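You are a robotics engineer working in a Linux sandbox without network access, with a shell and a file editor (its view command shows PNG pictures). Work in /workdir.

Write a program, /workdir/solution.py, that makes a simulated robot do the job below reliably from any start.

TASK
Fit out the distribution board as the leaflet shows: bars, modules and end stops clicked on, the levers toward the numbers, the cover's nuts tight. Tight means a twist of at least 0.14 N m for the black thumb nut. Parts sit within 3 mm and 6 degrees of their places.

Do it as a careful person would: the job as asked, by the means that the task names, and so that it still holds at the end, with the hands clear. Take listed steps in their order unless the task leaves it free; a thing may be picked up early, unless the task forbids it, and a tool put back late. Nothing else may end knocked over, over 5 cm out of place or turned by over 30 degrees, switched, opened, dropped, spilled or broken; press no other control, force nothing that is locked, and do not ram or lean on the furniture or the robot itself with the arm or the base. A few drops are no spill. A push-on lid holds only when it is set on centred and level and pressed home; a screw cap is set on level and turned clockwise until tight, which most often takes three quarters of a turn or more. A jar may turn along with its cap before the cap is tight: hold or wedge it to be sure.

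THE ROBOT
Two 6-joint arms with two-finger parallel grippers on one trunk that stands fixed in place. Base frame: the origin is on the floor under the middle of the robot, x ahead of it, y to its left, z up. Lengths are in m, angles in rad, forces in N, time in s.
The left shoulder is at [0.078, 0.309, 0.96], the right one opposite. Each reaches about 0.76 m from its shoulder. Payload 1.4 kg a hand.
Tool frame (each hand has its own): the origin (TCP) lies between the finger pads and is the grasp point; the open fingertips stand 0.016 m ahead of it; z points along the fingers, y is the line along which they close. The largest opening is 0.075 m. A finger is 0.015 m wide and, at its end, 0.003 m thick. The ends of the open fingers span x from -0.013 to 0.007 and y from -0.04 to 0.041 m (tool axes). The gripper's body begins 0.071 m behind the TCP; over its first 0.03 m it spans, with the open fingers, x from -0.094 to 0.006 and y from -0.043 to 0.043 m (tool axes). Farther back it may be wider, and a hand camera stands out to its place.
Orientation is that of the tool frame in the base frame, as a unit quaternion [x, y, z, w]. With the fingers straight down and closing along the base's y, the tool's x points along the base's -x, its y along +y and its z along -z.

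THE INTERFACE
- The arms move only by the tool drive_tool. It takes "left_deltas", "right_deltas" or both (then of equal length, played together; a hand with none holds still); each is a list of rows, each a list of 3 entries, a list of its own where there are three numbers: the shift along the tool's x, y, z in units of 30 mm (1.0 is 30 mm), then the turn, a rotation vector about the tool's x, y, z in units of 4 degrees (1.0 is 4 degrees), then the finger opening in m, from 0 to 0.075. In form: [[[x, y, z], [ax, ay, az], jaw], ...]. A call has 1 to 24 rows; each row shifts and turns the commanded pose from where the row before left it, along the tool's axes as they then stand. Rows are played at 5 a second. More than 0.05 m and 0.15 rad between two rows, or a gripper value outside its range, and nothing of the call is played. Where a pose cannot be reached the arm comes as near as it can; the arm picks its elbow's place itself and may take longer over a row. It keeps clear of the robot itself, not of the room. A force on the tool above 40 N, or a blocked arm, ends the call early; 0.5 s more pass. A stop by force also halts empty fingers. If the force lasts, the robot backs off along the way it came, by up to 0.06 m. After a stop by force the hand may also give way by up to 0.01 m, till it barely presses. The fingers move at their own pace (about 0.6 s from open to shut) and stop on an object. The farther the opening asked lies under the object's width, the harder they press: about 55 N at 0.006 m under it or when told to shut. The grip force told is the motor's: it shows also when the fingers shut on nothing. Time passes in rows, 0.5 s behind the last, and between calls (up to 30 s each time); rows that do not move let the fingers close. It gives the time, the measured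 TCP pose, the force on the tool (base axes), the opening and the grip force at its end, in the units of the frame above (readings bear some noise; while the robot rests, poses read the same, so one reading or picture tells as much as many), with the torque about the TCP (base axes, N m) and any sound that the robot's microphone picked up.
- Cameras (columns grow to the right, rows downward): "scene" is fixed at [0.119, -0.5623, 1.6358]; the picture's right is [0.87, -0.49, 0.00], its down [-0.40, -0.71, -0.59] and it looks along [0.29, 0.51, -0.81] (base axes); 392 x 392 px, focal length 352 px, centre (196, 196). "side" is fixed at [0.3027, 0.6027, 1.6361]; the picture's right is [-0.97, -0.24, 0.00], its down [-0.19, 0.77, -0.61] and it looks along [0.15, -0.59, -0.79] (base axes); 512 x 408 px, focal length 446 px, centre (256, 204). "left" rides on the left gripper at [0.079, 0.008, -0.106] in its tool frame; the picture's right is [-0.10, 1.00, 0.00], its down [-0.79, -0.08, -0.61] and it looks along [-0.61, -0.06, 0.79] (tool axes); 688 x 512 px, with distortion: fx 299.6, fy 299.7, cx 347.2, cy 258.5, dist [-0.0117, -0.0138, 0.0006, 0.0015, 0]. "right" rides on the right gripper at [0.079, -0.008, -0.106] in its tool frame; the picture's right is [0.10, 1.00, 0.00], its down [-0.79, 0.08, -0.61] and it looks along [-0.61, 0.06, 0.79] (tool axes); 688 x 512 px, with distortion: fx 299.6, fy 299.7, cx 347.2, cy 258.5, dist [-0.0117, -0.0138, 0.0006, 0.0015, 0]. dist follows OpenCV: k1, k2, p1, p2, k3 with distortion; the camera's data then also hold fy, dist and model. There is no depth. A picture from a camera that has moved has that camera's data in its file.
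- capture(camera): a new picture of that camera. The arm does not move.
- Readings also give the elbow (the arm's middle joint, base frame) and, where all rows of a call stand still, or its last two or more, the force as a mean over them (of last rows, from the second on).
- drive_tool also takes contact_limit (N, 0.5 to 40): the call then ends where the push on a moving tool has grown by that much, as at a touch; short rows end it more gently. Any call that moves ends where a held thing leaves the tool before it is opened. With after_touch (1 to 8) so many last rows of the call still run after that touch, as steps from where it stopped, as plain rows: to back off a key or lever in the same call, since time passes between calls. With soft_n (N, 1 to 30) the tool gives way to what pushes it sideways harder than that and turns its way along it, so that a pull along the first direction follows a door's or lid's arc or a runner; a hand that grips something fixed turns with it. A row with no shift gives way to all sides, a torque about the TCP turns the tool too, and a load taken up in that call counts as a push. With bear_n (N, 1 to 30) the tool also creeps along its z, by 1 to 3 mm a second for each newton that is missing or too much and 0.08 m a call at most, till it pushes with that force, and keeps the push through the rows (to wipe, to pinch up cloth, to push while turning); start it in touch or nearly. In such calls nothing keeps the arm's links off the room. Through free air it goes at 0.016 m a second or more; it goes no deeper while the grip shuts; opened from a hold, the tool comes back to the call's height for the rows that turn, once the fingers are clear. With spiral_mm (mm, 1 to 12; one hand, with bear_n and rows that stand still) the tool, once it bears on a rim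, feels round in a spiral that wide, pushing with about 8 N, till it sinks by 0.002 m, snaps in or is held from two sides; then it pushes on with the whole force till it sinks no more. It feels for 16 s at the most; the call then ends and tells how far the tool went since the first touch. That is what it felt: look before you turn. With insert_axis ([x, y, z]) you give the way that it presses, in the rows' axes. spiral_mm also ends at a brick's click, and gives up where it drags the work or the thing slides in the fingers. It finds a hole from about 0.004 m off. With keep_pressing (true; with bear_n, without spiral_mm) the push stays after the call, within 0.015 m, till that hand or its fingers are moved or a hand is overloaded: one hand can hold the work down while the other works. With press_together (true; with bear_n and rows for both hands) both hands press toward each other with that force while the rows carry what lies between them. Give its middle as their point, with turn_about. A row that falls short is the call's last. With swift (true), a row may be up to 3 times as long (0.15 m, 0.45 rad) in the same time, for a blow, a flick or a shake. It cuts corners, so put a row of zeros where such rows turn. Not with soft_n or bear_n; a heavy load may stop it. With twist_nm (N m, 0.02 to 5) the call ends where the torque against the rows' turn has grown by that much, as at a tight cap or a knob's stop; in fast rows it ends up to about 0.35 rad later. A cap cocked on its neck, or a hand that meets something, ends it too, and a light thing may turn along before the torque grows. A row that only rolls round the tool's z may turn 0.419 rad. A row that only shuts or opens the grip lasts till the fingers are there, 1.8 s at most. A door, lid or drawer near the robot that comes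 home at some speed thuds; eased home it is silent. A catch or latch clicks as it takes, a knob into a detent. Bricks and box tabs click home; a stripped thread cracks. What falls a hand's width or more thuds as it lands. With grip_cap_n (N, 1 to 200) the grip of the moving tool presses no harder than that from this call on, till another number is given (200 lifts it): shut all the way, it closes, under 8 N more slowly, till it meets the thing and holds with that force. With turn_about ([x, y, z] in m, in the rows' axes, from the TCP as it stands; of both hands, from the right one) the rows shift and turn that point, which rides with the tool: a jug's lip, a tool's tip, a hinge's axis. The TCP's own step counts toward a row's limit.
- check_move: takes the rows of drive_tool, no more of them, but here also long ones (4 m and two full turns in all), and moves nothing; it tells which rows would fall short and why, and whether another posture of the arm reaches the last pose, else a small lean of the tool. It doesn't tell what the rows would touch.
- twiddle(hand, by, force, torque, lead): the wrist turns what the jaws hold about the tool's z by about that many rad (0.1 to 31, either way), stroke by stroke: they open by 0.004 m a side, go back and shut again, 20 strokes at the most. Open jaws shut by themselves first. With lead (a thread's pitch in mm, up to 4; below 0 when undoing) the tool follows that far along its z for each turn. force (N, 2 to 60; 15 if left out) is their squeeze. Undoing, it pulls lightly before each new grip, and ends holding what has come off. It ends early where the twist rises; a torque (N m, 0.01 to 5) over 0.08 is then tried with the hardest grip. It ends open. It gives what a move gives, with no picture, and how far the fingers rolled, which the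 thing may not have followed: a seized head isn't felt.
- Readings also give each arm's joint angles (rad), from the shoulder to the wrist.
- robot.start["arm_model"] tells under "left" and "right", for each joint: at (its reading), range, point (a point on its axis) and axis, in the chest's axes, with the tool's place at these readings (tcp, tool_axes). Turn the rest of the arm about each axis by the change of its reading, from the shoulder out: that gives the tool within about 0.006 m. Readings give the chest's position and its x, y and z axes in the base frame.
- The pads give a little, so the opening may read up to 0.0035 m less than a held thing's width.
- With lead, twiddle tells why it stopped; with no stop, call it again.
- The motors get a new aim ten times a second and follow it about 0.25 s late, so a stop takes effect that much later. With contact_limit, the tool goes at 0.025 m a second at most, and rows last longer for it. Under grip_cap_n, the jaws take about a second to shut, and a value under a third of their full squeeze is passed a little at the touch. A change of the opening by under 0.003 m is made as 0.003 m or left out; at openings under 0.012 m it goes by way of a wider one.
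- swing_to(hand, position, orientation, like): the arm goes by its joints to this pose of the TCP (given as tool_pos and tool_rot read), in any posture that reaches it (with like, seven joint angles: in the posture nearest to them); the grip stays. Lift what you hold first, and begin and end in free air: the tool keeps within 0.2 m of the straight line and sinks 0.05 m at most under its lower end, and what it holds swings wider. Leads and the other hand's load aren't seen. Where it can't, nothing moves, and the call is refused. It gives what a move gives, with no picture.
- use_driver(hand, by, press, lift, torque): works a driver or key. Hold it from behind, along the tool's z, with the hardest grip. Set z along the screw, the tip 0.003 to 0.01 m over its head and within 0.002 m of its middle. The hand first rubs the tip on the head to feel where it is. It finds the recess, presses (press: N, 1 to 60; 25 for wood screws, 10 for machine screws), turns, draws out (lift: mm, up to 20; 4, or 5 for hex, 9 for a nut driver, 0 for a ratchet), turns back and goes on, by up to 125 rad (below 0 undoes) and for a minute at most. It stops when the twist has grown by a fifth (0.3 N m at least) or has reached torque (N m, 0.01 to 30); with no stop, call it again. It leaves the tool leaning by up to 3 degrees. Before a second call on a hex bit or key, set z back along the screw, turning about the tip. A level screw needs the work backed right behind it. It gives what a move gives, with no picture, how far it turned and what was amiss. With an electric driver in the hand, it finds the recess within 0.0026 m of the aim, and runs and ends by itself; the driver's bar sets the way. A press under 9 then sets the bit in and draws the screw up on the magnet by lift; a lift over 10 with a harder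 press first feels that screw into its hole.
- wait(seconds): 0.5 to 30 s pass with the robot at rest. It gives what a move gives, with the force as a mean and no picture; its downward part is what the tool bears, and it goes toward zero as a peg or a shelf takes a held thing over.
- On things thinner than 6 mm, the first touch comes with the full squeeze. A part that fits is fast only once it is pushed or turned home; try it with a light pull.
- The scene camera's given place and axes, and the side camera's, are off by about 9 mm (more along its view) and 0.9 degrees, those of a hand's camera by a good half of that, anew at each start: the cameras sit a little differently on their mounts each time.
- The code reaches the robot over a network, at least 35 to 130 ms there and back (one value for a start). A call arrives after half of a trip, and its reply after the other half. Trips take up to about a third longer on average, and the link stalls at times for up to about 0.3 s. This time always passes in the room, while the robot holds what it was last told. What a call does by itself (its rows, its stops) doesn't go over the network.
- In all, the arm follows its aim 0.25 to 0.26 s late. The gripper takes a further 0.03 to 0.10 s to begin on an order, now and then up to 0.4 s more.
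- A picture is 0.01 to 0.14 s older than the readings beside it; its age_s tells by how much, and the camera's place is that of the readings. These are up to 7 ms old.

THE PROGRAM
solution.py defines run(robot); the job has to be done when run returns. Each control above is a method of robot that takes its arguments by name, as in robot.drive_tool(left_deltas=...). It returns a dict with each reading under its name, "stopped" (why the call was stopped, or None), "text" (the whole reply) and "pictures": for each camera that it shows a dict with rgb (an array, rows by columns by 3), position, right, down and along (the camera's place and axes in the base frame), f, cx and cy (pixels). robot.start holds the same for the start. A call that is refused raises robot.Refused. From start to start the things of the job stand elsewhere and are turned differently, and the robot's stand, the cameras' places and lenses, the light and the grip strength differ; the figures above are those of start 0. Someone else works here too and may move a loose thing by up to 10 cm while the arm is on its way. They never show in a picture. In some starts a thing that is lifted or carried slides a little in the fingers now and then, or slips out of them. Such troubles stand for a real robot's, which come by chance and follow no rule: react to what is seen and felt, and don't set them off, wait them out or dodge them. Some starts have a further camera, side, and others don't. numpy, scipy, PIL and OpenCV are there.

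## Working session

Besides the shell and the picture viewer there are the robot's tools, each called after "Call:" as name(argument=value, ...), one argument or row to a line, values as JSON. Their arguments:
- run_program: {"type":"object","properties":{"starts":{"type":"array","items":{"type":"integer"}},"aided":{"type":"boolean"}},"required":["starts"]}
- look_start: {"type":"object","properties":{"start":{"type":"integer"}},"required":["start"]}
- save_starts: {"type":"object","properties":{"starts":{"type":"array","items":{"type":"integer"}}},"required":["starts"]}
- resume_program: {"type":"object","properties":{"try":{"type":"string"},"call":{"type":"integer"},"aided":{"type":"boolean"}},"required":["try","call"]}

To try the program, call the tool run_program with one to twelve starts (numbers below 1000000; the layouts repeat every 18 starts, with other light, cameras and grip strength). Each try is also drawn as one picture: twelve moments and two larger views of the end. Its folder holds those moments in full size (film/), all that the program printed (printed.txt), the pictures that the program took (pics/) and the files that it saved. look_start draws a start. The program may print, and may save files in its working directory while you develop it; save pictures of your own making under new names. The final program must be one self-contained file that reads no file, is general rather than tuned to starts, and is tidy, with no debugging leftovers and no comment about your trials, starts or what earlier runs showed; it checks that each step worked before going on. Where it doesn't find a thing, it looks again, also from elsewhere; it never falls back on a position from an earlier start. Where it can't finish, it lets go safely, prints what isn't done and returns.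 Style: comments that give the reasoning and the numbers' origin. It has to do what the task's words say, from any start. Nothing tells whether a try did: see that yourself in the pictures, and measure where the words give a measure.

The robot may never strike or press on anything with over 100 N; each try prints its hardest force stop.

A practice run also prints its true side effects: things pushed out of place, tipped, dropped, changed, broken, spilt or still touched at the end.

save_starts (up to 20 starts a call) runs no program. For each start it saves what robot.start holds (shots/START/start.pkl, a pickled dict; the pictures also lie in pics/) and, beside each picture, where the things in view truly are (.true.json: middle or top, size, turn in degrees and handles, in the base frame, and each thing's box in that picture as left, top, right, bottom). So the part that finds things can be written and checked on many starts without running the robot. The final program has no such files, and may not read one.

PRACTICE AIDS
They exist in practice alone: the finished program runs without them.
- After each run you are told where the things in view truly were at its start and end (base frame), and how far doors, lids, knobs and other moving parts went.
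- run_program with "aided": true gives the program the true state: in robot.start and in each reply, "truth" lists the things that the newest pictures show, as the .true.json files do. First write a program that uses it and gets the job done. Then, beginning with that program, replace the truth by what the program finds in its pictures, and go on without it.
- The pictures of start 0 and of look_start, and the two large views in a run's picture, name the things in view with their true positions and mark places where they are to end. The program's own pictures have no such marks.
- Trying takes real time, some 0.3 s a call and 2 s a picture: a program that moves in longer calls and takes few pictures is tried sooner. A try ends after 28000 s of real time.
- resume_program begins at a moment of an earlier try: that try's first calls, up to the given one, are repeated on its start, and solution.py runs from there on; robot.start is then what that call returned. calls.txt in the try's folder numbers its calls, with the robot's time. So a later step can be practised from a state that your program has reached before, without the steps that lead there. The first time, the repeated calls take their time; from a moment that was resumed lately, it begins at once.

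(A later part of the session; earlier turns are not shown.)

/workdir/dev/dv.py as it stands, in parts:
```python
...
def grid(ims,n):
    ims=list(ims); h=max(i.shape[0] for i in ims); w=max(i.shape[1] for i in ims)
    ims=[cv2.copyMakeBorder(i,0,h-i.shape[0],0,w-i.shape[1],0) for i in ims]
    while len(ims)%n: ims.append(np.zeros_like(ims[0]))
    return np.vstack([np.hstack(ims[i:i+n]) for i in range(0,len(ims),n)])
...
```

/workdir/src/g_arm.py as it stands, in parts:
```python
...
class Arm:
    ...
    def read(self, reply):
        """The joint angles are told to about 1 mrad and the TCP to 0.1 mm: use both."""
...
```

```bash
cd /workdir; d=$(ls -td runs/* | head -1); echo $d; cat $d/log.txt; python - <<E
exec(open('dev/dv.py').read())
D=pickle.load(open('$d/log.pkl','rb'))
cv2.imwrite('tmp/a.png',cv2.resize(grid([cv2.imdecode(d['pic']['png'],1)[::-1,::-1,::-1] for d in D if d['tag']=='survey'],4),None,fx=.7,fy=.7,interpolation=cv2.INTER_AREA))
E
```

```text
runs/011_start0
2.2 None ['stopped', 'text', 'time_s', "left joints allow a turn about the tool's z of", "right joints allow a turn about the tool's z of", 'chest position', 'chest axes', 'pictures']
left jaw [0.058 0.332 1.502 1.37  1.428 0.025] 0.0749 [-3.5 -0.4 -1. ]
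right jaw [0.059 0.333 1.509 1.36  1.43  0.019] 0.0749 [-5.3 -1.  -2.5]
left jaw [0.059 0.333 1.501 1.37  1.428 0.024] 0.0401 [-3.2  0.4 -1.1]
right jaw [0.057 0.336 1.508 1.362 1.428 0.019] 0.0401 [-4.1 -0.3 -1.9]
left survey [0.059 0.333 1.501 1.37  1.428 0.028] 0.012 [-2.7  0.5 -1.1]
right survey [0.058 0.335 1.509 1.36  1.428 0.021] 0.012 [-2.9 -1.1 -1.2]
10.3 None ['stopped', 'text', 'time_s', "left joints allow a turn about the tool's z of", "right joints allow a turn about the tool's z of", 'chest position', 'chest axes', 'pictures']
left survey [ 0.178  0.564  1.344  1.109  1.992 -1.741] 0.012 [-6.2  1.8 -1.4]
right survey [ 0.176  0.568  1.339  1.11   1.993 -1.746] 0.012 [-4.7 -2.5  0.1]
12.2 None ['stopped', 'text', 'time_s', "left joints allow a turn about the tool's z of", "right joints allow a turn about the tool's z of", 'chest position', 'chest axes', 'pictures']
left survey [ 0.546  0.412  1.667  0.843  2.242 -1.877] 0.012 [ 4.7 -3.6 -0.4]
right survey [ 0.55   0.425  1.638  0.864  2.247 -1.87 ] 0.012 [ 4.5  3.  -0.4]
17.5 None ['stopped', 'text', 'time_s', "left joints allow a turn about the tool's z of", "right joints allow a turn about the tool's z of", 'chest position', 'chest axes', 'pictures']
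left survey [0.384 0.44  1.469 1.236 1.609 0.595] 0.012 [ 2.9 -1.  -0.6]
right survey [0.387 0.439 1.464 1.237 1.606 0.591] 0.012 [-3.1 -1.5 -1.9]
21.4 None ['stopped', 'text', 'time_s', "left joints allow a turn about the tool's z of", "right joints allow a turn about the tool's z of", 'chest position', 'chest axes', 'pictures']
left survey [0.084 0.702 1.21  1.26  0.912 1.811] 0.012 [-6.6  0.2 -1. ]
right survey [0.083 0.714 1.185 1.267 0.909 1.806] 0.012 [4.4 0.5 1. ]
23.6 None ['stopped', 'text', 'time_s', "left joints allow a turn about the tool's z of", "right joints allow a turn about the tool's z of", 'chest position', 'chest axes', 'pictures']
left survey [-0.309  0.695  1.431  0.735  0.96   1.926] 0.012 [6.6 2.3 0.6]
right survey [-0.314  0.693  1.448  0.74   0.962  1.912] 0.012 [ 8.4 -3.8 -1. ]
wall 30 cpu 1
```

View /workdir/tmp/a.png

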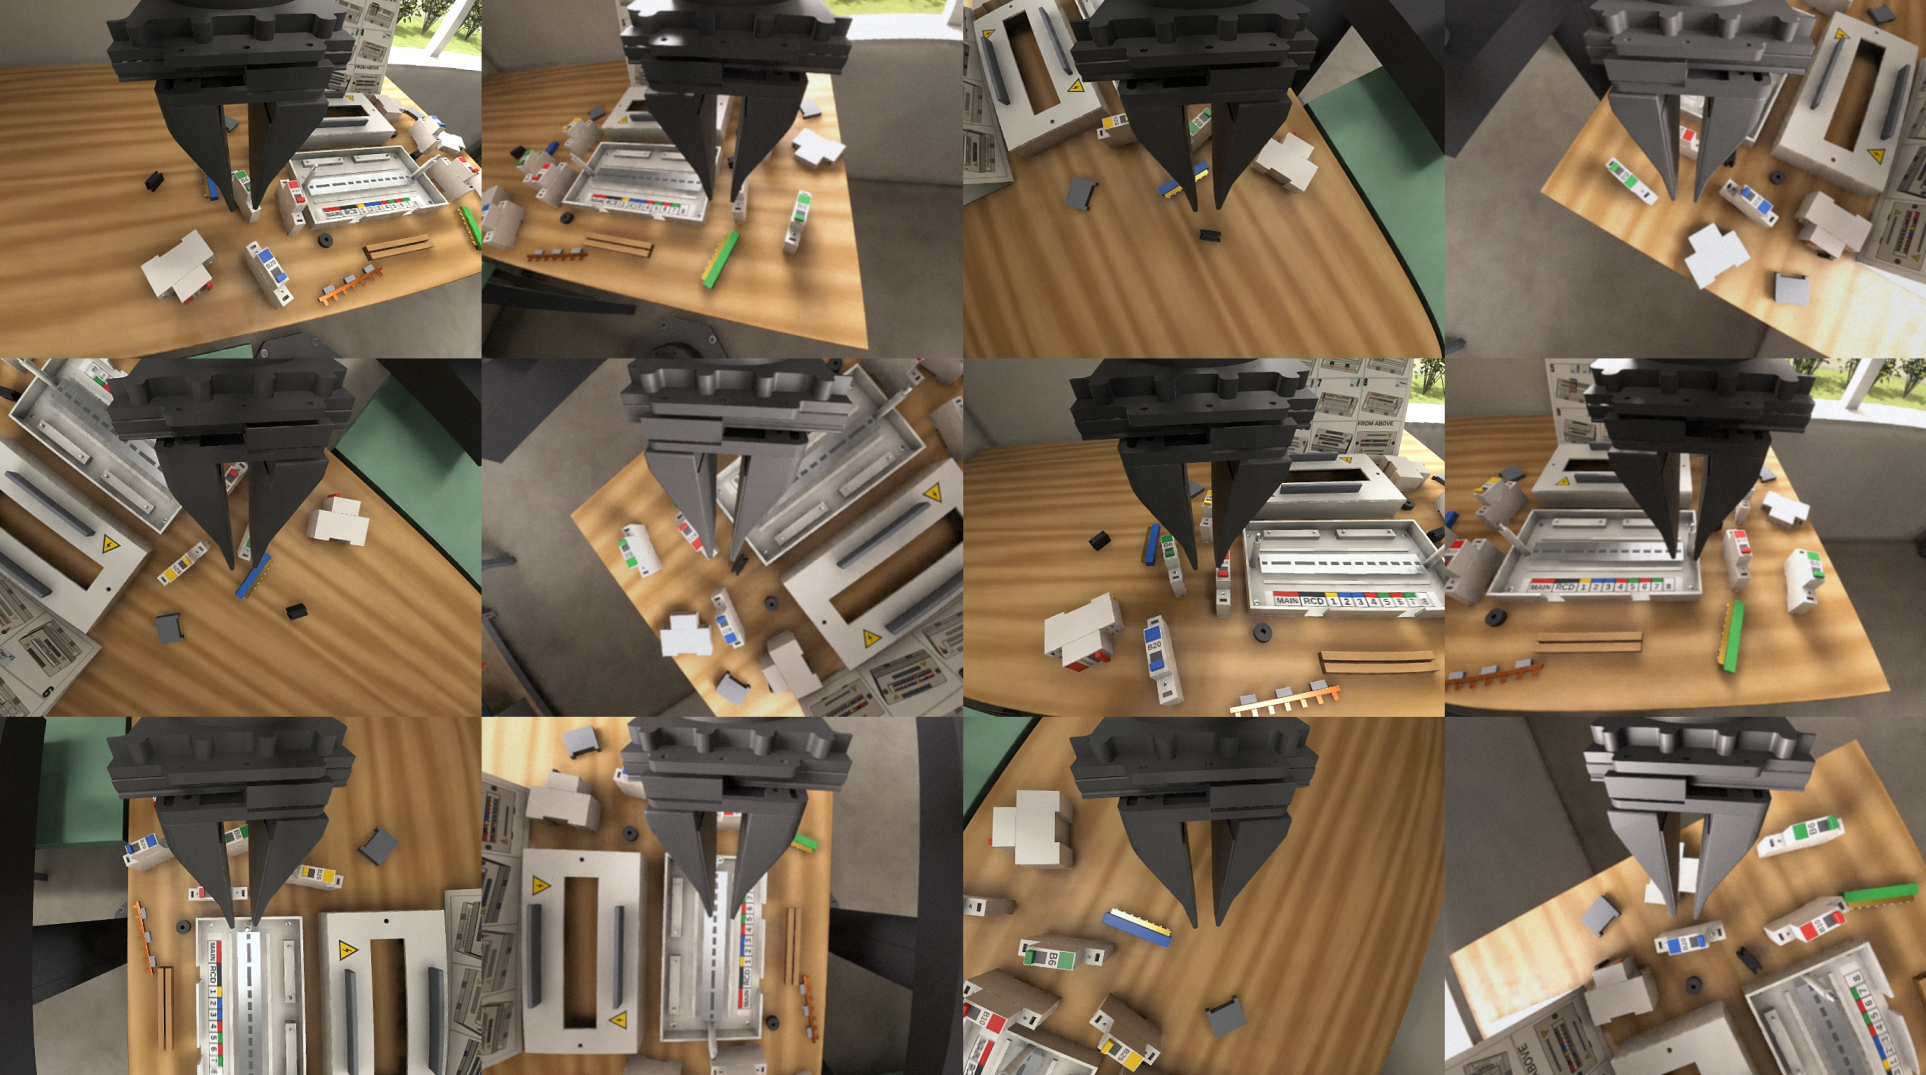

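```bash
cd /workdir && ls && ls src dev tmp runs | head -100 && cat solution.py && wc -l src/*.py dev/*.py
```

```text
dev
lst.py
lst2.py
pics
runs
shots
solution.py
src
start0
tmp
up.py
dev:
__pycache__
arm0.py
base0.py
dv.py
kin.py
kin0.py
show.py

runs:
002_start1
003_start0
004_start0
005_start0
006_start0
006_start1
006_start3
009_start1
011_start0

src:
a_geom.py
b_solids.py
c_models.py
d_vision.py
e_kinematics.py
f_calibration.py
g_arm.py

tmp:
Ts.pkl
a.png
b.png
c.png
camT.pkl
m0.png
m1.png
mod.py
multi.py
scene0.py
t.py
t2.py
views.pkl
exec(open('/workdir/dev/dv.py').read())
SURVEY=[[0.06,0.34,1.5,1.37,1.42,0.03],[0.18,0.58,1.33,1.1,2.0,-1.75],[0.55,0.41,1.66,0.84,2.26,-1.88],[0.38,0.45,1.45,1.25,1.6,0.6],[0.08,0.72,1.19,1.26,0.9,1.82],[-0.31,0.68,1.44,0.73,0.97,1.93]]
@logged
def run(robot):
    out=[]; cal,L,R=make_arms(robot)
    def snap(a,tag):
        pic=dict(a.picture()); pic['png']=cv2.imencode('.png',pic.pop('rgb'))[1]
        out.append(dict(h=a.name,tag=tag,pic=pic,q=a.q,w=a.width)); print(a.name,tag,a.q,a.width,a.force)
    for k,q in enumerate(SURVEY):
        q=np.array(q); r=play({L:[q,q],R:[q,q]}); print(r['time_s'],r['stopped'],[x for x in r if not x.startswith(('left_','right_'))])
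        if k==0:
            for w in (0.04,0.012):
                for a in (L,R): snap(a,'jaw'); a.jaw=w
                play({L:[q]*3,R:[q]*3})
        for a in (L,R): snap(a,'survey')
    pickle.dump(out,open('log.pkl','wb'))
  105 src/a_geom.py
  128 src/b_solids.py
   91 src/c_models.py
  241 src/d_vision.py
   81 src/e_kinematics.py
   73 src/f_calibration.py
   94 src/g_arm.py
   52 dev/arm0.py
   28 dev/base0.py
   87 dev/dv.py
   34 dev/kin.py
   29 dev/kin0.py
   18 dev/show.py
 1061 total
```

```bash
cd /workdir && cat src/a_geom.py src/b_solids.py src/c_models.py
```

```text
import math

import cv2
import numpy as np
from scipy.spatial import ConvexHull
from scipy.spatial.transform import Rotation

cv2.setNumThreads(1)
MM = 1e-3
DEG = math.pi / 180
X, Y, Z = np.eye(3)


# ---------------------------------------------------------------------------
# Poses (4 x 4 matrices). A twist is [shift, rotation vector] about a pivot.
# ---------------------------------------------------------------------------
def rx(a):
    c, s = math.cos(a), math.sin(a)
    return np.array([[1.0, 0, 0], [0, c, -s], [0, s, c]])


def ry(a):
    c, s = math.cos(a), math.sin(a)
    return np.array([[c, 0, s], [0, 1.0, 0], [-s, 0, c]])


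def rz(a):
    c, s = math.cos(a), math.sin(a)
    return np.array([[c, -s, 0], [s, c, 0], [0, 0, 1.0]])


def skew(v):
    return np.array([[0, -v[2], v[1]], [v[2], 0, -v[0]], [-v[1], v[0], 0.0]])


def cross(a, b):
    return np.array([a[1] * b[2] - a[2] * b[1], a[2] * b[0] - a[0] * b[2], a[0] * b[1] - a[1] * b[0]])


def norm(v):
    return math.sqrt(float(np.dot(v, v)))


def unit(v):
    return np.asarray(v, float) / max(norm(v), 1e-12)


def rot(v):
    a = norm(v)
    if a < 1e-12:
        return np.eye(3)
    k = skew(np.asarray(v) / a)
    return np.eye(3) + math.sin(a) * k + (1 - math.cos(a)) * k @ k


def rotvec(R):
    v = 0.5 * np.array([R[2, 1] - R[1, 2], R[0, 2] - R[2, 0], R[1, 0] - R[0, 1]])
    s, c = norm(v), 0.5 * (np.trace(R) - 1)
    if c < -0.9:
        return Rotation.from_matrix(R).as_rotvec()
    return v * (math.atan2(s, c) / s) if s > 1e-12 else v


def pose(p=(0, 0, 0), R=None):
    T = np.eye(4)
    T[:3, 3] = p
    if R is not None:
        T[:3, :3] = R
    return T


def inv(T):
    return pose(-T[:3, :3].T @ T[:3, 3], T[:3, :3].T)


def apply(T, P):
    return np.asarray(P) @ T[:3, :3].T + T[:3, 3]


def shifted(T, d):
    return pose(T[:3, 3] + d, T[:3, :3])


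def twisted(T, twist, pivot=None):
    pivot = T[:3, 3] if pivot is None else pivot
    Q = rot(twist[3:])
    return pose(pivot + Q @ (T[:3, 3] - pivot) + twist[:3], Q @ T[:3, :3])


def twist_between(A, B):
    """The twist about A's origin that takes A to B."""
    return np.concatenate([B[:3, 3] - A[:3, 3], rotvec(B[:3, :3] @ A[:3, :3].T)])


def blend(A, B, s):
    return twisted(A, s * twist_between(A, B))


def frame(y, z):
    """The rotation with the given y and z axes."""
    return np.column_stack([cross(y, z), y, z])


def heading(T, axis=0):
    return math.atan2(T[1, axis], T[0, axis])


# ---------------------------------------------------------------------------
# Shapes. Every thing is a set of convex solids, which serve for predicting
# its edges in a picture and for keeping clear of it.
# ---------------------------------------------------------------------------
# Rough colours in even light. Only the direction of the step from one colour
# to the next is used, so a colour cast does not matter.
COLOURS = {
    "wood": (165, 122, 72), "plastic": (200, 197, 189), "paper": (222, 220, 214), "rail": (150, 153, 158),
    "slot": (70, 70, 72), "black": (36, 36, 36), "grey": (108, 110, 112), "rib": (88, 92, 100),
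    "red": (180, 38, 32), "yellow": (215, 170, 42), "blue": (48, 86, 170), "green": (50, 148, 68),
    "orange": (215, 95, 30), "copper": (185, 88, 38), "brass": (175, 140, 50), "steel": (170, 170, 170),
    "tab": (135, 138, 145), "stand": (150, 108, 66), "finger": (52, 52, 52), "unknown": (128, 128, 128),
}
PAINT = {name: i for i, name in enumerate(COLOURS)}
PALETTE = np.array(list(COLOURS.values()), float)


class Solid:
    """The convex hull of some points (given in mm, kept in m)."""

    def __init__(self, points, paint, print_only=False, smooth=False):
        self.corners = np.array(points, float) * MM
        self.paint, self.print_only, self.smooth = PAINT[paint], print_only, smooth
        planes = ConvexHull(self.corners / MM).equations
        self.planes = planes[np.unique(np.round(planes, 4) + 0.0, axis=0, return_index=True)[1]] * [1, 1, 1, MM]

    def edges(self):
        on = np.abs(self.corners @ self.planes[:, :3].T + self.planes[:, 3]) < 1e-7
        shared = on.T.astype(int) @ on
        for i, j in zip(*np.nonzero(np.triu(shared, 1) == 2)):
            a, b = self.corners[on[:, i] & on[:, j]]
            # A print has no thickness to speak of: its outline is that of its top.
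            if not self.print_only or min(a[2], b[2]) > self.corners[:, 2].max() - 1e-7:
                yield a, b, i, j


def box(xs, ys, zs, paint, print_only=False):
    return Solid([(x, y, z) for x in xs for y in ys for z in zs], paint, print_only)


def decal(xs, ys, z, paint, layer=1):
    return box(xs, ys, (z - 0.01, z + 0.02 * layer), paint, True)


def rod(x, y, radius, zs, paint, sides=12, print_only=False):
    ring = [(x + radius * math.cos(a), y + radius * math.sin(a)) for a in np.arange(sides) * 2 * math.pi / sides]
    return Solid([(u, v, z) for u, v in ring for z in zs], paint, print_only, True)


class Shape:
    def __init__(self, solids, spacing=3.0):
        self.solids = solids
        self.planes = np.vstack([s.planes for s in solids]).astype(np.float32)
        self.first = np.cumsum([0] + [len(s.planes) for s in solids])[:-1]
        self.paints = np.array([s.paint for s in solids])
        corners = np.vstack([s.corners for s in solids])
        self.low, self.high = corners.min(0), corners.max(0)
        self.lows = np.array([s.corners.min(0) for s in solids], np.float32)
        self.highs = np.array([s.corners.max(0) for s in solids], np.float32)
        self.middle, self.radius = (self.low + self.high) / 2, norm(self.high - self.low) / 2
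        self.corners = np.vstack([s.corners for s in solids if not s.print_only])
        points, tangents, source = [], [], []
        for k, s in enumerate(solids):
            for a, b, i, j in s.edges():
                length = norm(b - a) / MM
                if length < (1.0 if s.smooth else 1.9):
                    continue
                # Long edges get their samples farther apart: they would outvote the short ones.
                n = max(1, round(length / (spacing * max(1.0, math.sqrt(length / 40)))))
                for f in (np.arange(n) + 0.5) / n:
                    points.append(a + f * (b - a))
                    tangents.append(unit(b - a))
                    source.append((k, i, j))
        points = np.array(points)
        outside = self.depth(points) > -0.2 * MM
        self.points, self.tangents, self.source = points[outside], np.array(tangents)[outside], np.array(source)[outside]

    def depth(self, P):
        """Signed distance of points to the shape (negative inside; a little short near edges)."""
        d = np.asarray(P, np.float32) @ self.planes[:, :3].T + self.planes[:, 3]
        return np.maximum.reduceat(d, self.first, axis=1).min(1)

    def cast(self, origin, rays):
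        """Distance, paint and normal where the rays first meet the shape."""
        slope = rays.astype(np.float32) @ self.planes[:, :3].T
        slope[slope == 0] = 1e-9
        t = -(self.planes[:, :3] @ origin.astype(np.float32) + self.planes[:, 3]) / slope
        entering = np.where(slope < 0, t, np.float32(-np.inf))
        near = np.maximum.reduceat(entering, self.first, axis=1)
        far = np.minimum.reduceat(np.where(slope < 0, np.float32(np.inf), t), self.first, axis=1)
        near[(near > far) | (near < 0)] = np.inf
        k = near.argmin(1)
        dist = near[np.arange(len(k)), k]
        face = (entering == dist[:, None]).argmax(1)
        return dist, self.paints[k], self.planes[face, :3]


class Body:
    """A shape at a pose."""

    def __init__(self, shape, T):
        self.shape, self.T = shape, T

    def middle(self):
        return apply(self.T, self.shape.middle)


def cast(bodies, origin, rays, table):
    """What unit rays from one point meet first: distance, paint, normal and the body's index (-1: the table)."""
    normal = np.tile(table[:3, 2], (len(rays), 1))
    dist = ((table[:3, 3] - origin) @ table[:3, 2]) / np.minimum(rays @ table[:3, 2], -1e-3)
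    paint, owner = np.full(len(rays), PAINT["wood"]), np.full(len(rays), -1)
    for k, body in enumerate(bodies):
        R, shape = body.T[:3, :3], body.shape
        o, d = (origin - body.T[:3, 3]) @ R, rays @ R
        d[d == 0] = 1e-9
        a, b = (shape.low - 1e-4 - o) / d, (shape.high + 1e-4 - o) / d
        enter, leave = np.minimum(a, b).max(1), np.maximum(a, b).min(1)
        chosen = np.nonzero((enter <= leave) & (leave > 0) & (enter < dist))[0]
        for i in range(0, len(chosen), 1500):
            sel = chosen[i:i + 1500]
            t, p, n = shape.cast(o, d[sel])
            hit = t < dist[sel] + 1e-4 * (owner[sel] < 0)
            sel = sel[hit]
            dist[sel], paint[sel], normal[sel], owner[sel] = t[hit], p[hit], n[hit] @ R.T, k
    return dist, paint, normal, owner


# ---------------------------------------------------------------------------
# The parts (mm, measured in close pictures). Each is given as it sits in the
# board: x away from the robot, y along the rail, origin under its middle.
# ---------------------------------------------------------------------------
WALL_TOP = 25.0
FOOT = 5.5  # height at which modules and end stops stand when on the rail
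STUD_Y = 133.0
SEAT_BORDERS = (122, 108, 72, 36, 18, 0, -18, -36, -54, -72, -90, -108, -122)
BANDS = ("red", "black", "yellow", "blue", "blue", "red", "green", "red", "green")


def make_base():
    walls = (3, WALL_TOP)
    solids = [box((-80, 80), (-146, 146), (0, 3), "plastic"), box((76, 80), (-146, 146), walls, "plastic"),
              box((-80, -76), (-47.5, 47.5), walls, "plastic"), box((-17.5, 17.5), (-122, 122), (3, 10.5), "rail")]
    for s in (1, -1):
        solids += [box((-76, 76), (s * 142, s * 146), walls, "plastic"),
                   box((-80, -76), (s * 72.5, s * 146), walls, "plastic"),
                   box((s * 27, s * 33), (-119, 119), (3, FOOT), "plastic"),
                   box((53, 69), (s * 15, s * 109), (3, 12.4), "plastic"),
                   rod(0, s * STUD_Y, 5.7, (3, 65), "plastic"), rod(0, s * STUD_Y, 3, (65, 76), "steel"),
                   rod(61, s * 24, 2.2, (12.4, 17.5), "plastic", 8), rod(61, s * 100, 2.2, (12.4, 17.5), "plastic", 8)]
    solids += [decal((-52, -44), ys, 3, band) for *ys, band in zip(SEAT_BORDERS[1:], SEAT_BORDERS[2:], BANDS)]
    solids += [decal((-3, 3), (a - 3, b + 3), 10.5, "slot") for a, b in zip(SEAT_BORDERS, SEAT_BORDERS[1:])]
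    return Shape(solids)


def make_module(width, band):
    h = width / 2 - 0.2
    solids = [box((-42.5, 42.5), (-h, h), (5, 46), "plastic"), box((-22.5, 22.5), (-h, h), (46, 70), "plastic"),
              box((-42.5, -18), (-h, h), (0, 5), "plastic"), box((18, 42.5), (-h, h), (0, 5), "plastic")]
    if band:
        solids += [box((-18.7, -12.8), (3 - h, h - 3), (70, 76), band), decal((8, 21.3), (1 - h, h - 1), 70, band),
                   decal((-13, -3), (3 - h, h - 3), 70, "slot")]
        solids += [decal((s * 34.6, s * 38.4), (y - 4.4, y + 4.4), 46, "black")
                   for s in (1, -1) for y in ((0,) if width < 20 else (-9, 9))]
    return Shape(solids, 2.5)


def make_bar(colour):
    return Shape([box((-6, 6), (-44.5, 44.5), (0, 13.7), colour), box((-3.6, 3.6), (-40, 40), (13.7, 21), "brass")], 2.5)


def make_busbar():
    solids = [box((-3, 3), (-62, 62), (7.4, 12.4), "copper")]
    solids += [box((-1, 1), (y - 3, y + 3), (0, 7.4), "copper") for y in range(-54, 55, 18)]
    solids += [box((-3, 3), (y - 8.8, y + 8.8), (12.4, 20.4), "tab") for y in (-40, 0, 40)]
    return Shape(solids, 2.0)


def make_cover():
    top = (40, 43)
    solids = []
    for s in (1, -1):
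        solids += [box((s * 23.5, s * 80), (-146, 146), top, "plastic"),
                   box((-23.5, 23.5), (s * 108.5, s * 146), top, "plastic"),
                   box((s * 77, s * 80), (-146, 146), (0, top[0]), "plastic"),
                   box((-77, 77), (s * 143, s * 146), (0, top[0]), "plastic"),
                   box((s * 53.2, s * 59.4), (-70, 70), (top[1], 61), "rib"),
                   rod(0, s * STUD_Y, 3.3, (top[1] - 0.01, top[1] + 0.02), "slot", 10, True)]
        for layer, (paint, half, near, far) in enumerate((("black", 14.5, 39.5, 65.5), ("yellow", 11.5, 42.5, 64))):
            corners = ((far, 95 - half), (far, 95 + half), (near, 95))
            solids.append(Solid([(s * x, -s * y, top[1] + dz) for x, y in corners for dz in (-0.01, 0.02 + 0.02 * layer)],
                                paint, True))
    return Shape(solids)


BASE, COVER, BUSBAR = make_base(), make_cover(), make_busbar()
STOP = Shape([box((-24, 24), (-5, 5), (5, 40), "grey"), box((-24, -18), (-5, 5), (0, 5), "grey"),
              box((18, 24), (-5, 5), (0, 5), "grey")], 2.0)
ENTRY = Shape([box((-7, -2.6), (-16, 16), (0, 22), "black"), box((2.6, 7), (-16, 16), (0, 22), "black"),
               box((-2.6, 2.6), (-12.2, 12.2), (0, 22), "black")], 2.0)
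NUT = Shape([rod(0, 0, 11, (0, 14), "black", 20)], 2.0)
REST = Shape([box((s * 1.7, s * 11), (-65, 65), (0, 12), "stand") for s in (1, -1)])


def hand_bodies(T, jaw):
    return [Body(FINGER, T @ pose((0, jaw / 2, 0))), Body(FINGER2, T @ pose((0, -jaw / 2, 0))), Body(PALM, T)]


def finger(s):
    return Shape([Solid([(x, s * y, z) for x, y, z in pts], "unknown") for pts in (
        [(7, -1, 18), (7, 4, 18), (-8, -1, 18), (-8, 4, 18), (7, -1, -72), (7, 27, -72), (7, 27, -46), (-64, -1, -44), (-64, 18, -44), (-64, -1, -72), (-64, 27, -72)],
        [(x, y, z) for x in (-96, 7) for y in (-1 if s > 0 else -35, 27) for z in (-58, -73)],
        [(x, y, z) for x in (-96, -50) for y in (-1, 27) for z in (-42, -73)])])


FINGER, FINGER2 = finger(1), finger(-1)
PALM = Shape([box((-96, 8), (-46, 46), (-110, -69), "unknown")])
```

```bash
cd /workdir && cat src/d_vision.py src/e_kinematics.py
```

```text
# ---------------------------------------------------------------------------
# Fitting shapes to the edges of a picture
# ---------------------------------------------------------------------------
# Steps of log colour are split into brightness and two hues. Shadows and wood
# grain change mostly the brightness, so the hues count for more.
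TO_FEATURES = np.array([[1 / 3, 1 / 3, 1 / 3], [1.6, -1.6, 0], [0.8, 0.8, -1.6]])
DARK = 14.0  # grey levels added before taking logarithms, about the grain of a dark patch


class View:
    """A picture with the camera's lens and its believed pose."""

    def __init__(self, picture, T):
        self.rgb = np.asarray(picture["rgb"])
        self.smooth = cv2.GaussianBlur(self.rgb.astype(np.float32), (0, 0), 0.7)
        self.f = np.array([picture["f"], picture.get("fy", picture["f"])], float)
        # The given centre counts from the picture's corner, pixel indices from the first pixel's middle.
        self.centre = np.array([picture["cx"], picture["cy"]], float) - 0.5
        self.k = np.array(picture.get("dist", np.zeros(5)), float)
        self.size = np.array(self.rgb.shape[1::-1])
        self.T = T
        self.hand = []  # bodies that ride with the camera

    def distort(self, xy):
        x, y, k = xy[..., 0], xy[..., 1], self.k
        r2 = np.minimum(x * x + y * y, 4.0)
        s = 1 + r2 * (k[0] + r2 * (k[1] + r2 * k[4]))
        return np.stack([x * s + 2 * k[2] * x * y + k[3] * (r2 + 2 * x * x),
                         y * s + k[2] * (r2 + 2 * y * y) + 2 * k[3] * x * y], -1)

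    def project(self, P):
        Q = (P - self.T[:3, 3]) @ self.T[:3, :3]
        return self.distort(Q[..., :2] / np.maximum(Q[..., 2:], 1e-3)) * self.f + self.centre

    def rays(self, uv):
        goal = (np.asarray(uv, float) - self.centre) / self.f
        xy = goal.copy()
        for _ in range(5):
            xy += goal - self.distort(xy)
        d = np.concatenate([xy, np.ones(xy.shape[:-1] + (1,))], -1) @ self.T[:3, :3].T
        return d / np.linalg.norm(d, axis=-1, keepdims=True)

    def inside(self, uv, border=3):
        return ((uv >= border) & (uv <= self.size - 1 - border)).all(-1)

    def sample(self, uv, image=None):
        uv = np.asarray(uv, np.float32)
        return cv2.remap(self.smooth if image is None else image, uv[..., 0], uv[..., 1], cv2.INTER_LINEAR,
                         borderMode=cv2.BORDER_REPLICATE)


class Edges:
    """The samples of some bodies' edges that should show in a view, with the colour step expected at each."""

    def __init__(self, view, bodies, others, table, limit=450):
        P = np.vstack([apply(b.T, b.shape.points) for b in bodies])
        tangent = np.vstack([b.shape.tangents @ b.T[:3, :3].T for b in bodies])
        self.index = np.arange(len(P))
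        eye = view.T[:3, 3]
        ray = P - eye
        reach = np.linalg.norm(ray, axis=1)
        ray /= reach[:, None]
        side = np.cross(ray, tangent)
        sine = np.linalg.norm(side, axis=1)
        keep = np.nonzero(view.inside(view.project(P), 5) & (sine > 0.25) & (ray @ view.T[:3, 2] > 0.3))[0]
        if len(keep) > 4 * limit:
            keep = keep[np.random.default_rng(0).permutation(len(keep))[:4 * limit]]
        P, tangent, ray, reach, side = P[keep], tangent[keep], ray[keep], reach[keep], side[keep] / sine[keep, None]
        n = len(P)
        # Look half a pixel to either side of each sample.
        both = np.vstack([ray - side * 0.5 / view.f[0], ray + side * 0.5 / view.f[0]])
        dist, paint, normal, owner = cast(list(bodies) + list(others) + view.hand, eye, both, table)
        dist, paint, owner = dist.reshape(2, n), paint.reshape(2, n), owner.reshape(2, n)
        normal = normal.reshape(2, n, 3)
        slack = 1.0 * MM + 0.006 * reach
        mine = (owner >= 0) & (owner < len(bodies)) & (np.abs(dist - reach) < slack)
        visible = mine.any(0) & (dist.min(0) > reach - slack) & (paint != PAINT["unknown"]).all(0)
        # Light comes mostly from above, so tops are brighter than sides.
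        shade = 0.68 + 0.32 * (normal @ table[:3, 2])
        look = np.log(PALETTE[paint] * shade[..., None] + DARK) @ TO_FEATURES.T
        step = look[1] - look[0]
        same = paint[0] == paint[1]
        corner = (np.einsum("ij,ij->i", normal[0], normal[1]) < 0.6) | (np.abs(dist[0] - dist[1]) > 3 * slack)
        size = np.linalg.norm(step, axis=1)
        # Where only the lighting tells two faces apart, or one is shiny, either may be the brighter.
        shiny = np.isin(paint, [PAINT["rail"], PAINT["steel"]]).any(0) & (paint != PAINT["slot"]).all(0)
        self.unsigned = (size < 0.2) | shiny & (np.linalg.norm(step[:, 1:], axis=1) < 0.3)
        step[self.unsigned] = (0.15, 0, 0)
        chosen = np.nonzero(visible & (corner | ~same))[0]
        if len(chosen) > limit:
            chosen = chosen[np.random.default_rng(0).permutation(len(chosen))[:limit]]
        self.index, self.unsigned, self.step = keep[chosen], self.unsigned[chosen], step[chosen]
        self.P, self.side, self.tangent = P[chosen], side[chosen], tangent[chosen]
        self.paint = paint[:, chosen]
        self.size = np.linalg.norm(self.step, axis=1)
        self.weight = np.where(same[chosen] | self.unsigned, 0.4, 1.0)

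    def __len__(self):
        return len(self.P)

    def in_picture(self, view, P):
        """Pixels of the samples, the edges' normals there and pixels per metre across them."""
        uv = view.project(P)
        along = view.project(P + 1e-4 * self.tangent) - uv
        along /= np.linalg.norm(along, axis=1, keepdims=True) + 1e-12
        normal = np.stack([-along[:, 1], along[:, 0]], 1)
        gain = np.einsum("ij,ij->i", view.project(P + 1e-4 * self.side) - uv, normal) / 1e-4
        return uv, normal * np.sign(gain)[:, None], np.abs(gain)

    def strength(self, change):
        """How well measured steps of log colour (samples along the first axis) agree with the expected ones, -1 to 1."""
        shape = (len(self),) + (1,) * (change.ndim - 2)
        direction = (self.step / self.size[:, None]) @ TO_FEATURES
        s = np.einsum("i...k,ik->i...", change, direction.astype(np.float32))
        s = np.where(self.unsigned.reshape(shape), np.abs(s), s)
        return s / (np.abs(s) + (0.06 + 0.22 * self.size).reshape(shape))

    def measure(self, view, P, span):
        """Look across each edge for the step: offsets in pixels, their strengths, and the pixels per metre."""
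        uv, normal, gain = self.in_picture(view, P)
        offsets = np.arange(-math.ceil(span) - 2, math.ceil(span) + 2.01, 0.5)
        line = uv[:, None] + offsets[:, None] * normal[:, None]
        along = normal[:, None, ::-1] * (1.1, -1.1)
        colour = (view.sample(line) + view.sample(line + along) + view.sample(line - along)) / 3
        logs = np.log(colour + DARK)
        score = self.strength(logs[:, 6:] - logs[:, :-6])
        offsets = offsets[3:-3]
        peak = (score[:, 1:-1] >= score[:, :-2]) & (score[:, 1:-1] > score[:, 2:])
        k = np.where(peak, score[:, 1:-1] * np.exp(-0.5 * (offsets[1:-1] / (0.8 * span)) ** 2), -1).argmax(1) + 1
        rows = np.arange(len(k))
        found = np.where(peak[rows, k - 1] & view.inside(uv), np.maximum(score[rows, k], 0), 0)
        # Logarithms would pull a blurred edge toward its dark side: place it by the plain colours.
        jump = colour[rows, k + 6] - colour[rows, k]
        slope = np.einsum("ijk,ik->ij", colour[:, 2:] - colour[:, :-2], jump)
        window = k[:, None] + np.arange(0, 5)
        window = np.clip(window + (slope[rows[:, None], window].argmax(1) - 2)[:, None], 0, slope.shape[1] - 1)
        mass = slope[rows[:, None], window]
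        mass = np.maximum(mass - 0.9 * np.maximum(mass.min(1, keepdims=True), 0), 0) + 1e-9
        place = (mass * window).sum(1) / mass.sum(1)
        return offsets[0] + 0.5 * (place - 2), found, gain


class Fit:
    """A rigid correction of some bodies: the move, its covariance about the pivot, and how well the edges agree."""

    def __init__(self, move, pivot, covariance, score, count):
        self.move, self.pivot, self.covariance, self.score, self.count = move, pivot, covariance, score, count


def coarse_search(view, edges, pivot, prior):
    """Try moves drawn from the prior, narrowing on the best; gives the twist whose edges agree best."""
    pick = np.random.default_rng(1).permutation(len(edges))[:140]
    few = object.__new__(Edges)
    few.__dict__ = {name: (value if name == "paint" else value[pick]) for name, value in edges.__dict__.items()}
    uv, normal, _ = few.in_picture(view, few.P)
    arm = few.P - pivot
    moves = [np.tile(e, (len(arm), 1)) for e in np.eye(3)] + [np.cross(e, arm) for e in np.eye(3)]
    flow = np.stack([(view.project(few.P + 1e-4 * m) - uv) / 1e-4 for m in moves], -1)
    # Modes of the prior, scaled so that a unit of each moves the picture by one pixel.
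    root = np.linalg.cholesky(prior + 1e-14 * np.eye(6))
    _, spread, modes = np.linalg.svd(flow.reshape(-1, 6) @ root / math.sqrt(len(arm)), full_matrices=False)
    basis = root @ modes.T / spread
    if spread[0] < 1.5:
        return np.zeros(6)
    rng = np.random.default_rng(2)
    best = np.zeros((1, 6))
    for width, blur, count in ((1e9, 2.0, 900), (5.0, 1.5, 500), (2.5, 1.0, 300)):
        if width > 1e8 and spread[0] < 5:
            continue
        tries = best[rng.integers(len(best), size=count)]
        tries[len(best):] += rng.normal(size=(count - len(best), 6)) * np.minimum(1.2 * spread, width)
        tries[:len(best)] = best
        at = uv[:, None] + np.einsum("ijk,nk->inj", flow @ basis, tries)
        logs = view.logs(blur)
        reach = (1.3 * blur + 0.5) * normal[:, None]
        change = view.sample(at + reach, logs) - view.sample(at - reach, logs)
        score = (few.strength(change) * view.inside(at, 1)).T @ few.weight / few.weight.sum()
        score -= 0.01 * ((tries / spread) ** 2).sum(1)
        best = tries[np.argsort(-score)[:8]]
    return basis @ best[0]


def view_logs(self, blur):
    cache = self.__dict__.setdefault("blurred", {})
    if blur not in cache:
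        cache[blur] = np.log(cv2.GaussianBlur(self.smooth, (0, 0), blur) + DARK)
    return cache[blur]


View.logs = view_logs


def fit(view, bodies, others, table, pivot, prior, carry=False, search=True):
    """Move the bodies as one so that their edges match the picture.

    prior is the covariance of the twist about the pivot. With carry, the doubt lies in the camera's pose, so the
    other bodies and the table move along.
    """
    twist = np.zeros(6)
    information = np.linalg.inv(prior + 1e-14 * np.eye(6))
    covariance, score, edges = prior, 0.0, []
    for stage, spans in enumerate(((), (5, 3.5), (2.5, 2, 2))):
        if stage == 0 and not search:
            continue
        move = twisted(np.eye(4), twist, pivot)
        around = [Body(b.shape, move @ b.T) for b in others] if carry else others
        edges = Edges(view, [Body(b.shape, move @ b.T) for b in bodies], around, move @ table if carry else table)
        if len(edges) < 8:
            return Fit(np.eye(4), pivot, prior, 0.0, len(edges))
        if stage == 0:
            twist = coarse_search(view, edges, pivot, prior)
        home = apply(inv(move), edges.P)
        for span in spans:
            P = apply(twisted(np.eye(4), twist, pivot), home)
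            offset, found, gain = edges.measure(view, P, span)
            J = np.hstack([edges.side, np.cross(P - pivot - twist[:3], edges.side)]) * gain[:, None]
            step = np.zeros(6)
            for _ in range(4):
                # Errors of 0.6 px, shared by neighbouring samples, so that many count as at most 60.
                w = edges.weight * found ** 2 / (1 + ((offset - J @ step) / (0.3 * span)) ** 2) ** 2
                w *= 2.5 / 0.6 ** 2 * min(1.0, 60 / max(w.sum() * 2.5, 1))
                covariance = np.linalg.inv(J.T @ (J * w[:, None]) + information)
                step = covariance @ (J.T @ (w * offset) - information @ twist)
            twist = twist + step
            agree = np.minimum(found / 0.5, 1) * np.exp(-0.5 * ((offset - J @ step) / 0.9) ** 2)
            score = float(agree @ edges.weight / edges.weight.sum())
    return Fit(twisted(np.eye(4), twist, pivot), pivot, covariance, score, len(edges))


def spread(shift, turn, about=None, pivot=None):
    """Covariance of a twist about the pivot, from standard deviations (mm, degrees) of one about another point."""
    S = np.diag(np.concatenate([np.broadcast_to(shift, 3) * MM, np.broadcast_to(turn, 3) * DEG]) ** 2)
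    return S if about is None else moved_covariance(S, about, pivot)


def moved_covariance(S, about, pivot):
    A = np.eye(6)
    A[:3, 3:] = -skew(pivot - about)
    return A @ S @ A.T


# ---------------------------------------------------------------------------
# The arm's geometry, as robot.start["arm_model"] gives it. The functions work
# on stacks of poses too. `side` is 1 for the left arm and -1 for the right.
# ---------------------------------------------------------------------------
UPPER_ARM, FOREARM, FOREARM_BEND = 0.264, math.hypot(0.245, 0.06), math.atan2(0.06, 0.245)
SHOULDER_OFFSET, WRIST_DROP = 0.02, 0.074
WRIST = np.array([-0.044, 0, -0.1663])  # where the last two axes cross, in the tool frame
DOWN = np.diag([-1.0, 1, -1])  # the tool pointing straight down
LOWEST = np.array([-2.583, -1.536, 0.035, -1.536, 0.035, -2.059])
HIGHEST = np.array([3.019, 2.059, 3.054, 1.536, 3.107, 2.059])
TABLE_Z = 0.74
TABLE = pose((0, 0, TABLE_Z))


def shoulder(side):
    return np.array([0.06, 0.3 * side, 0.96])


def turns(axis, angles):
    """A stack of rotations about the x (0), y (1) or z (2) axis."""
    c, s = np.cos(angles), np.sin(angles)
    R = np.zeros(np.shape(angles) + (3, 3))
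    i, j = (axis + 1) % 3, (axis + 2) % 3
    R[..., axis, axis], R[..., i, i], R[..., j, j], R[..., j, i], R[..., i, j] = 1, c, c, s, -s
    return R


def poses(p, R):
    T = np.zeros(np.broadcast_shapes(np.shape(p)[:-1], np.shape(R)[:-2]) + (4, 4))
    T[..., :3, :3], T[..., :3, 3], T[..., 3, 3] = R, p, 1
    return T


def chain(side, q):
    """The tool's pose, and a point on each joint's axis with that axis."""
    q = np.asarray(q, float)
    R1 = turns(2, -side * q[..., 0])
    R2 = R1 @ turns(1, q[..., 1])
    R3 = R2 @ turns(1, q[..., 2] - math.pi / 2)
    R4 = R3 @ turns(1, q[..., 3] - math.pi / 2)
    R5 = R4 @ turns(0, side * (q[..., 4] - math.pi / 2))
    R6 = R5 @ turns(2, side * q[..., 5]) @ DOWN
    p2 = shoulder(side) + SHOULDER_OFFSET * R1[..., 0]
    p3 = p2 + UPPER_ARM * R2[..., 2]
    p4 = p3 + R3 @ np.array([0.245, 0, 0.06])
    p5 = p4 - WRIST_DROP * R4[..., 2]
    points = np.stack([p2 - SHOULDER_OFFSET * R1[..., 0], p2, p3, p4, p5, p5], -2)
    axes = np.stack([-side * R1[..., 2], R1[..., 1], R1[..., 1], R1[..., 1], side * R4[..., 0], side * R5[..., 2]], -2)
    return poses(p5 - R6 @ WRIST, R6), points, axes


def forward(side, q):
    return chain(side, q)[0]


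def jacobian(side, q):
    """Twist of the tool, about the TCP, per radian of each joint."""
    T, points, axes = chain(side, q)
    return np.vstack([np.cross(axes, T[:3, 3] - points).T, axes.T])


def inverse(side, T):
    """Joint angles for the poses, and the room left: radians to the nearest limit or to a straight elbow."""
    R = T[..., :3, :3]
    w = T[..., :3, 3] + R @ WRIST - shoulder(side)
    swing = np.arctan2(w[..., 1], w[..., 0])
    M = turns(2, -swing) @ R @ DOWN
    pitch = np.arctan2(M[..., 0, 2], M[..., 2, 2])
    out = np.hypot(w[..., 0], w[..., 1]) - SHOULDER_OFFSET + WRIST_DROP * np.sin(pitch)
    up = w[..., 2] + WRIST_DROP * np.cos(pitch)
    cosine = (out ** 2 + up ** 2 - UPPER_ARM ** 2 - FOREARM ** 2) / (2 * UPPER_ARM * FOREARM)
    bend = np.arccos(np.clip(cosine, -1, 1))
    q2 = np.arctan2(out, up) - np.arctan2(FOREARM * np.sin(bend), UPPER_ARM + FOREARM * np.cos(bend))
    q3 = bend + FOREARM_BEND
    q = np.stack([-side * swing, q2, q3, pitch + math.pi - q2 - q3,
                  math.pi / 2 + side * np.arcsin(np.clip(-M[..., 1, 2], -1, 1)),
                  side * np.arctan2(M[..., 1, 0], M[..., 1, 1])], -1)
    room = np.minimum(np.minimum(q - LOWEST, HIGHEST - q).min(-1), 3 * (1 - cosine))
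    return q, room
```

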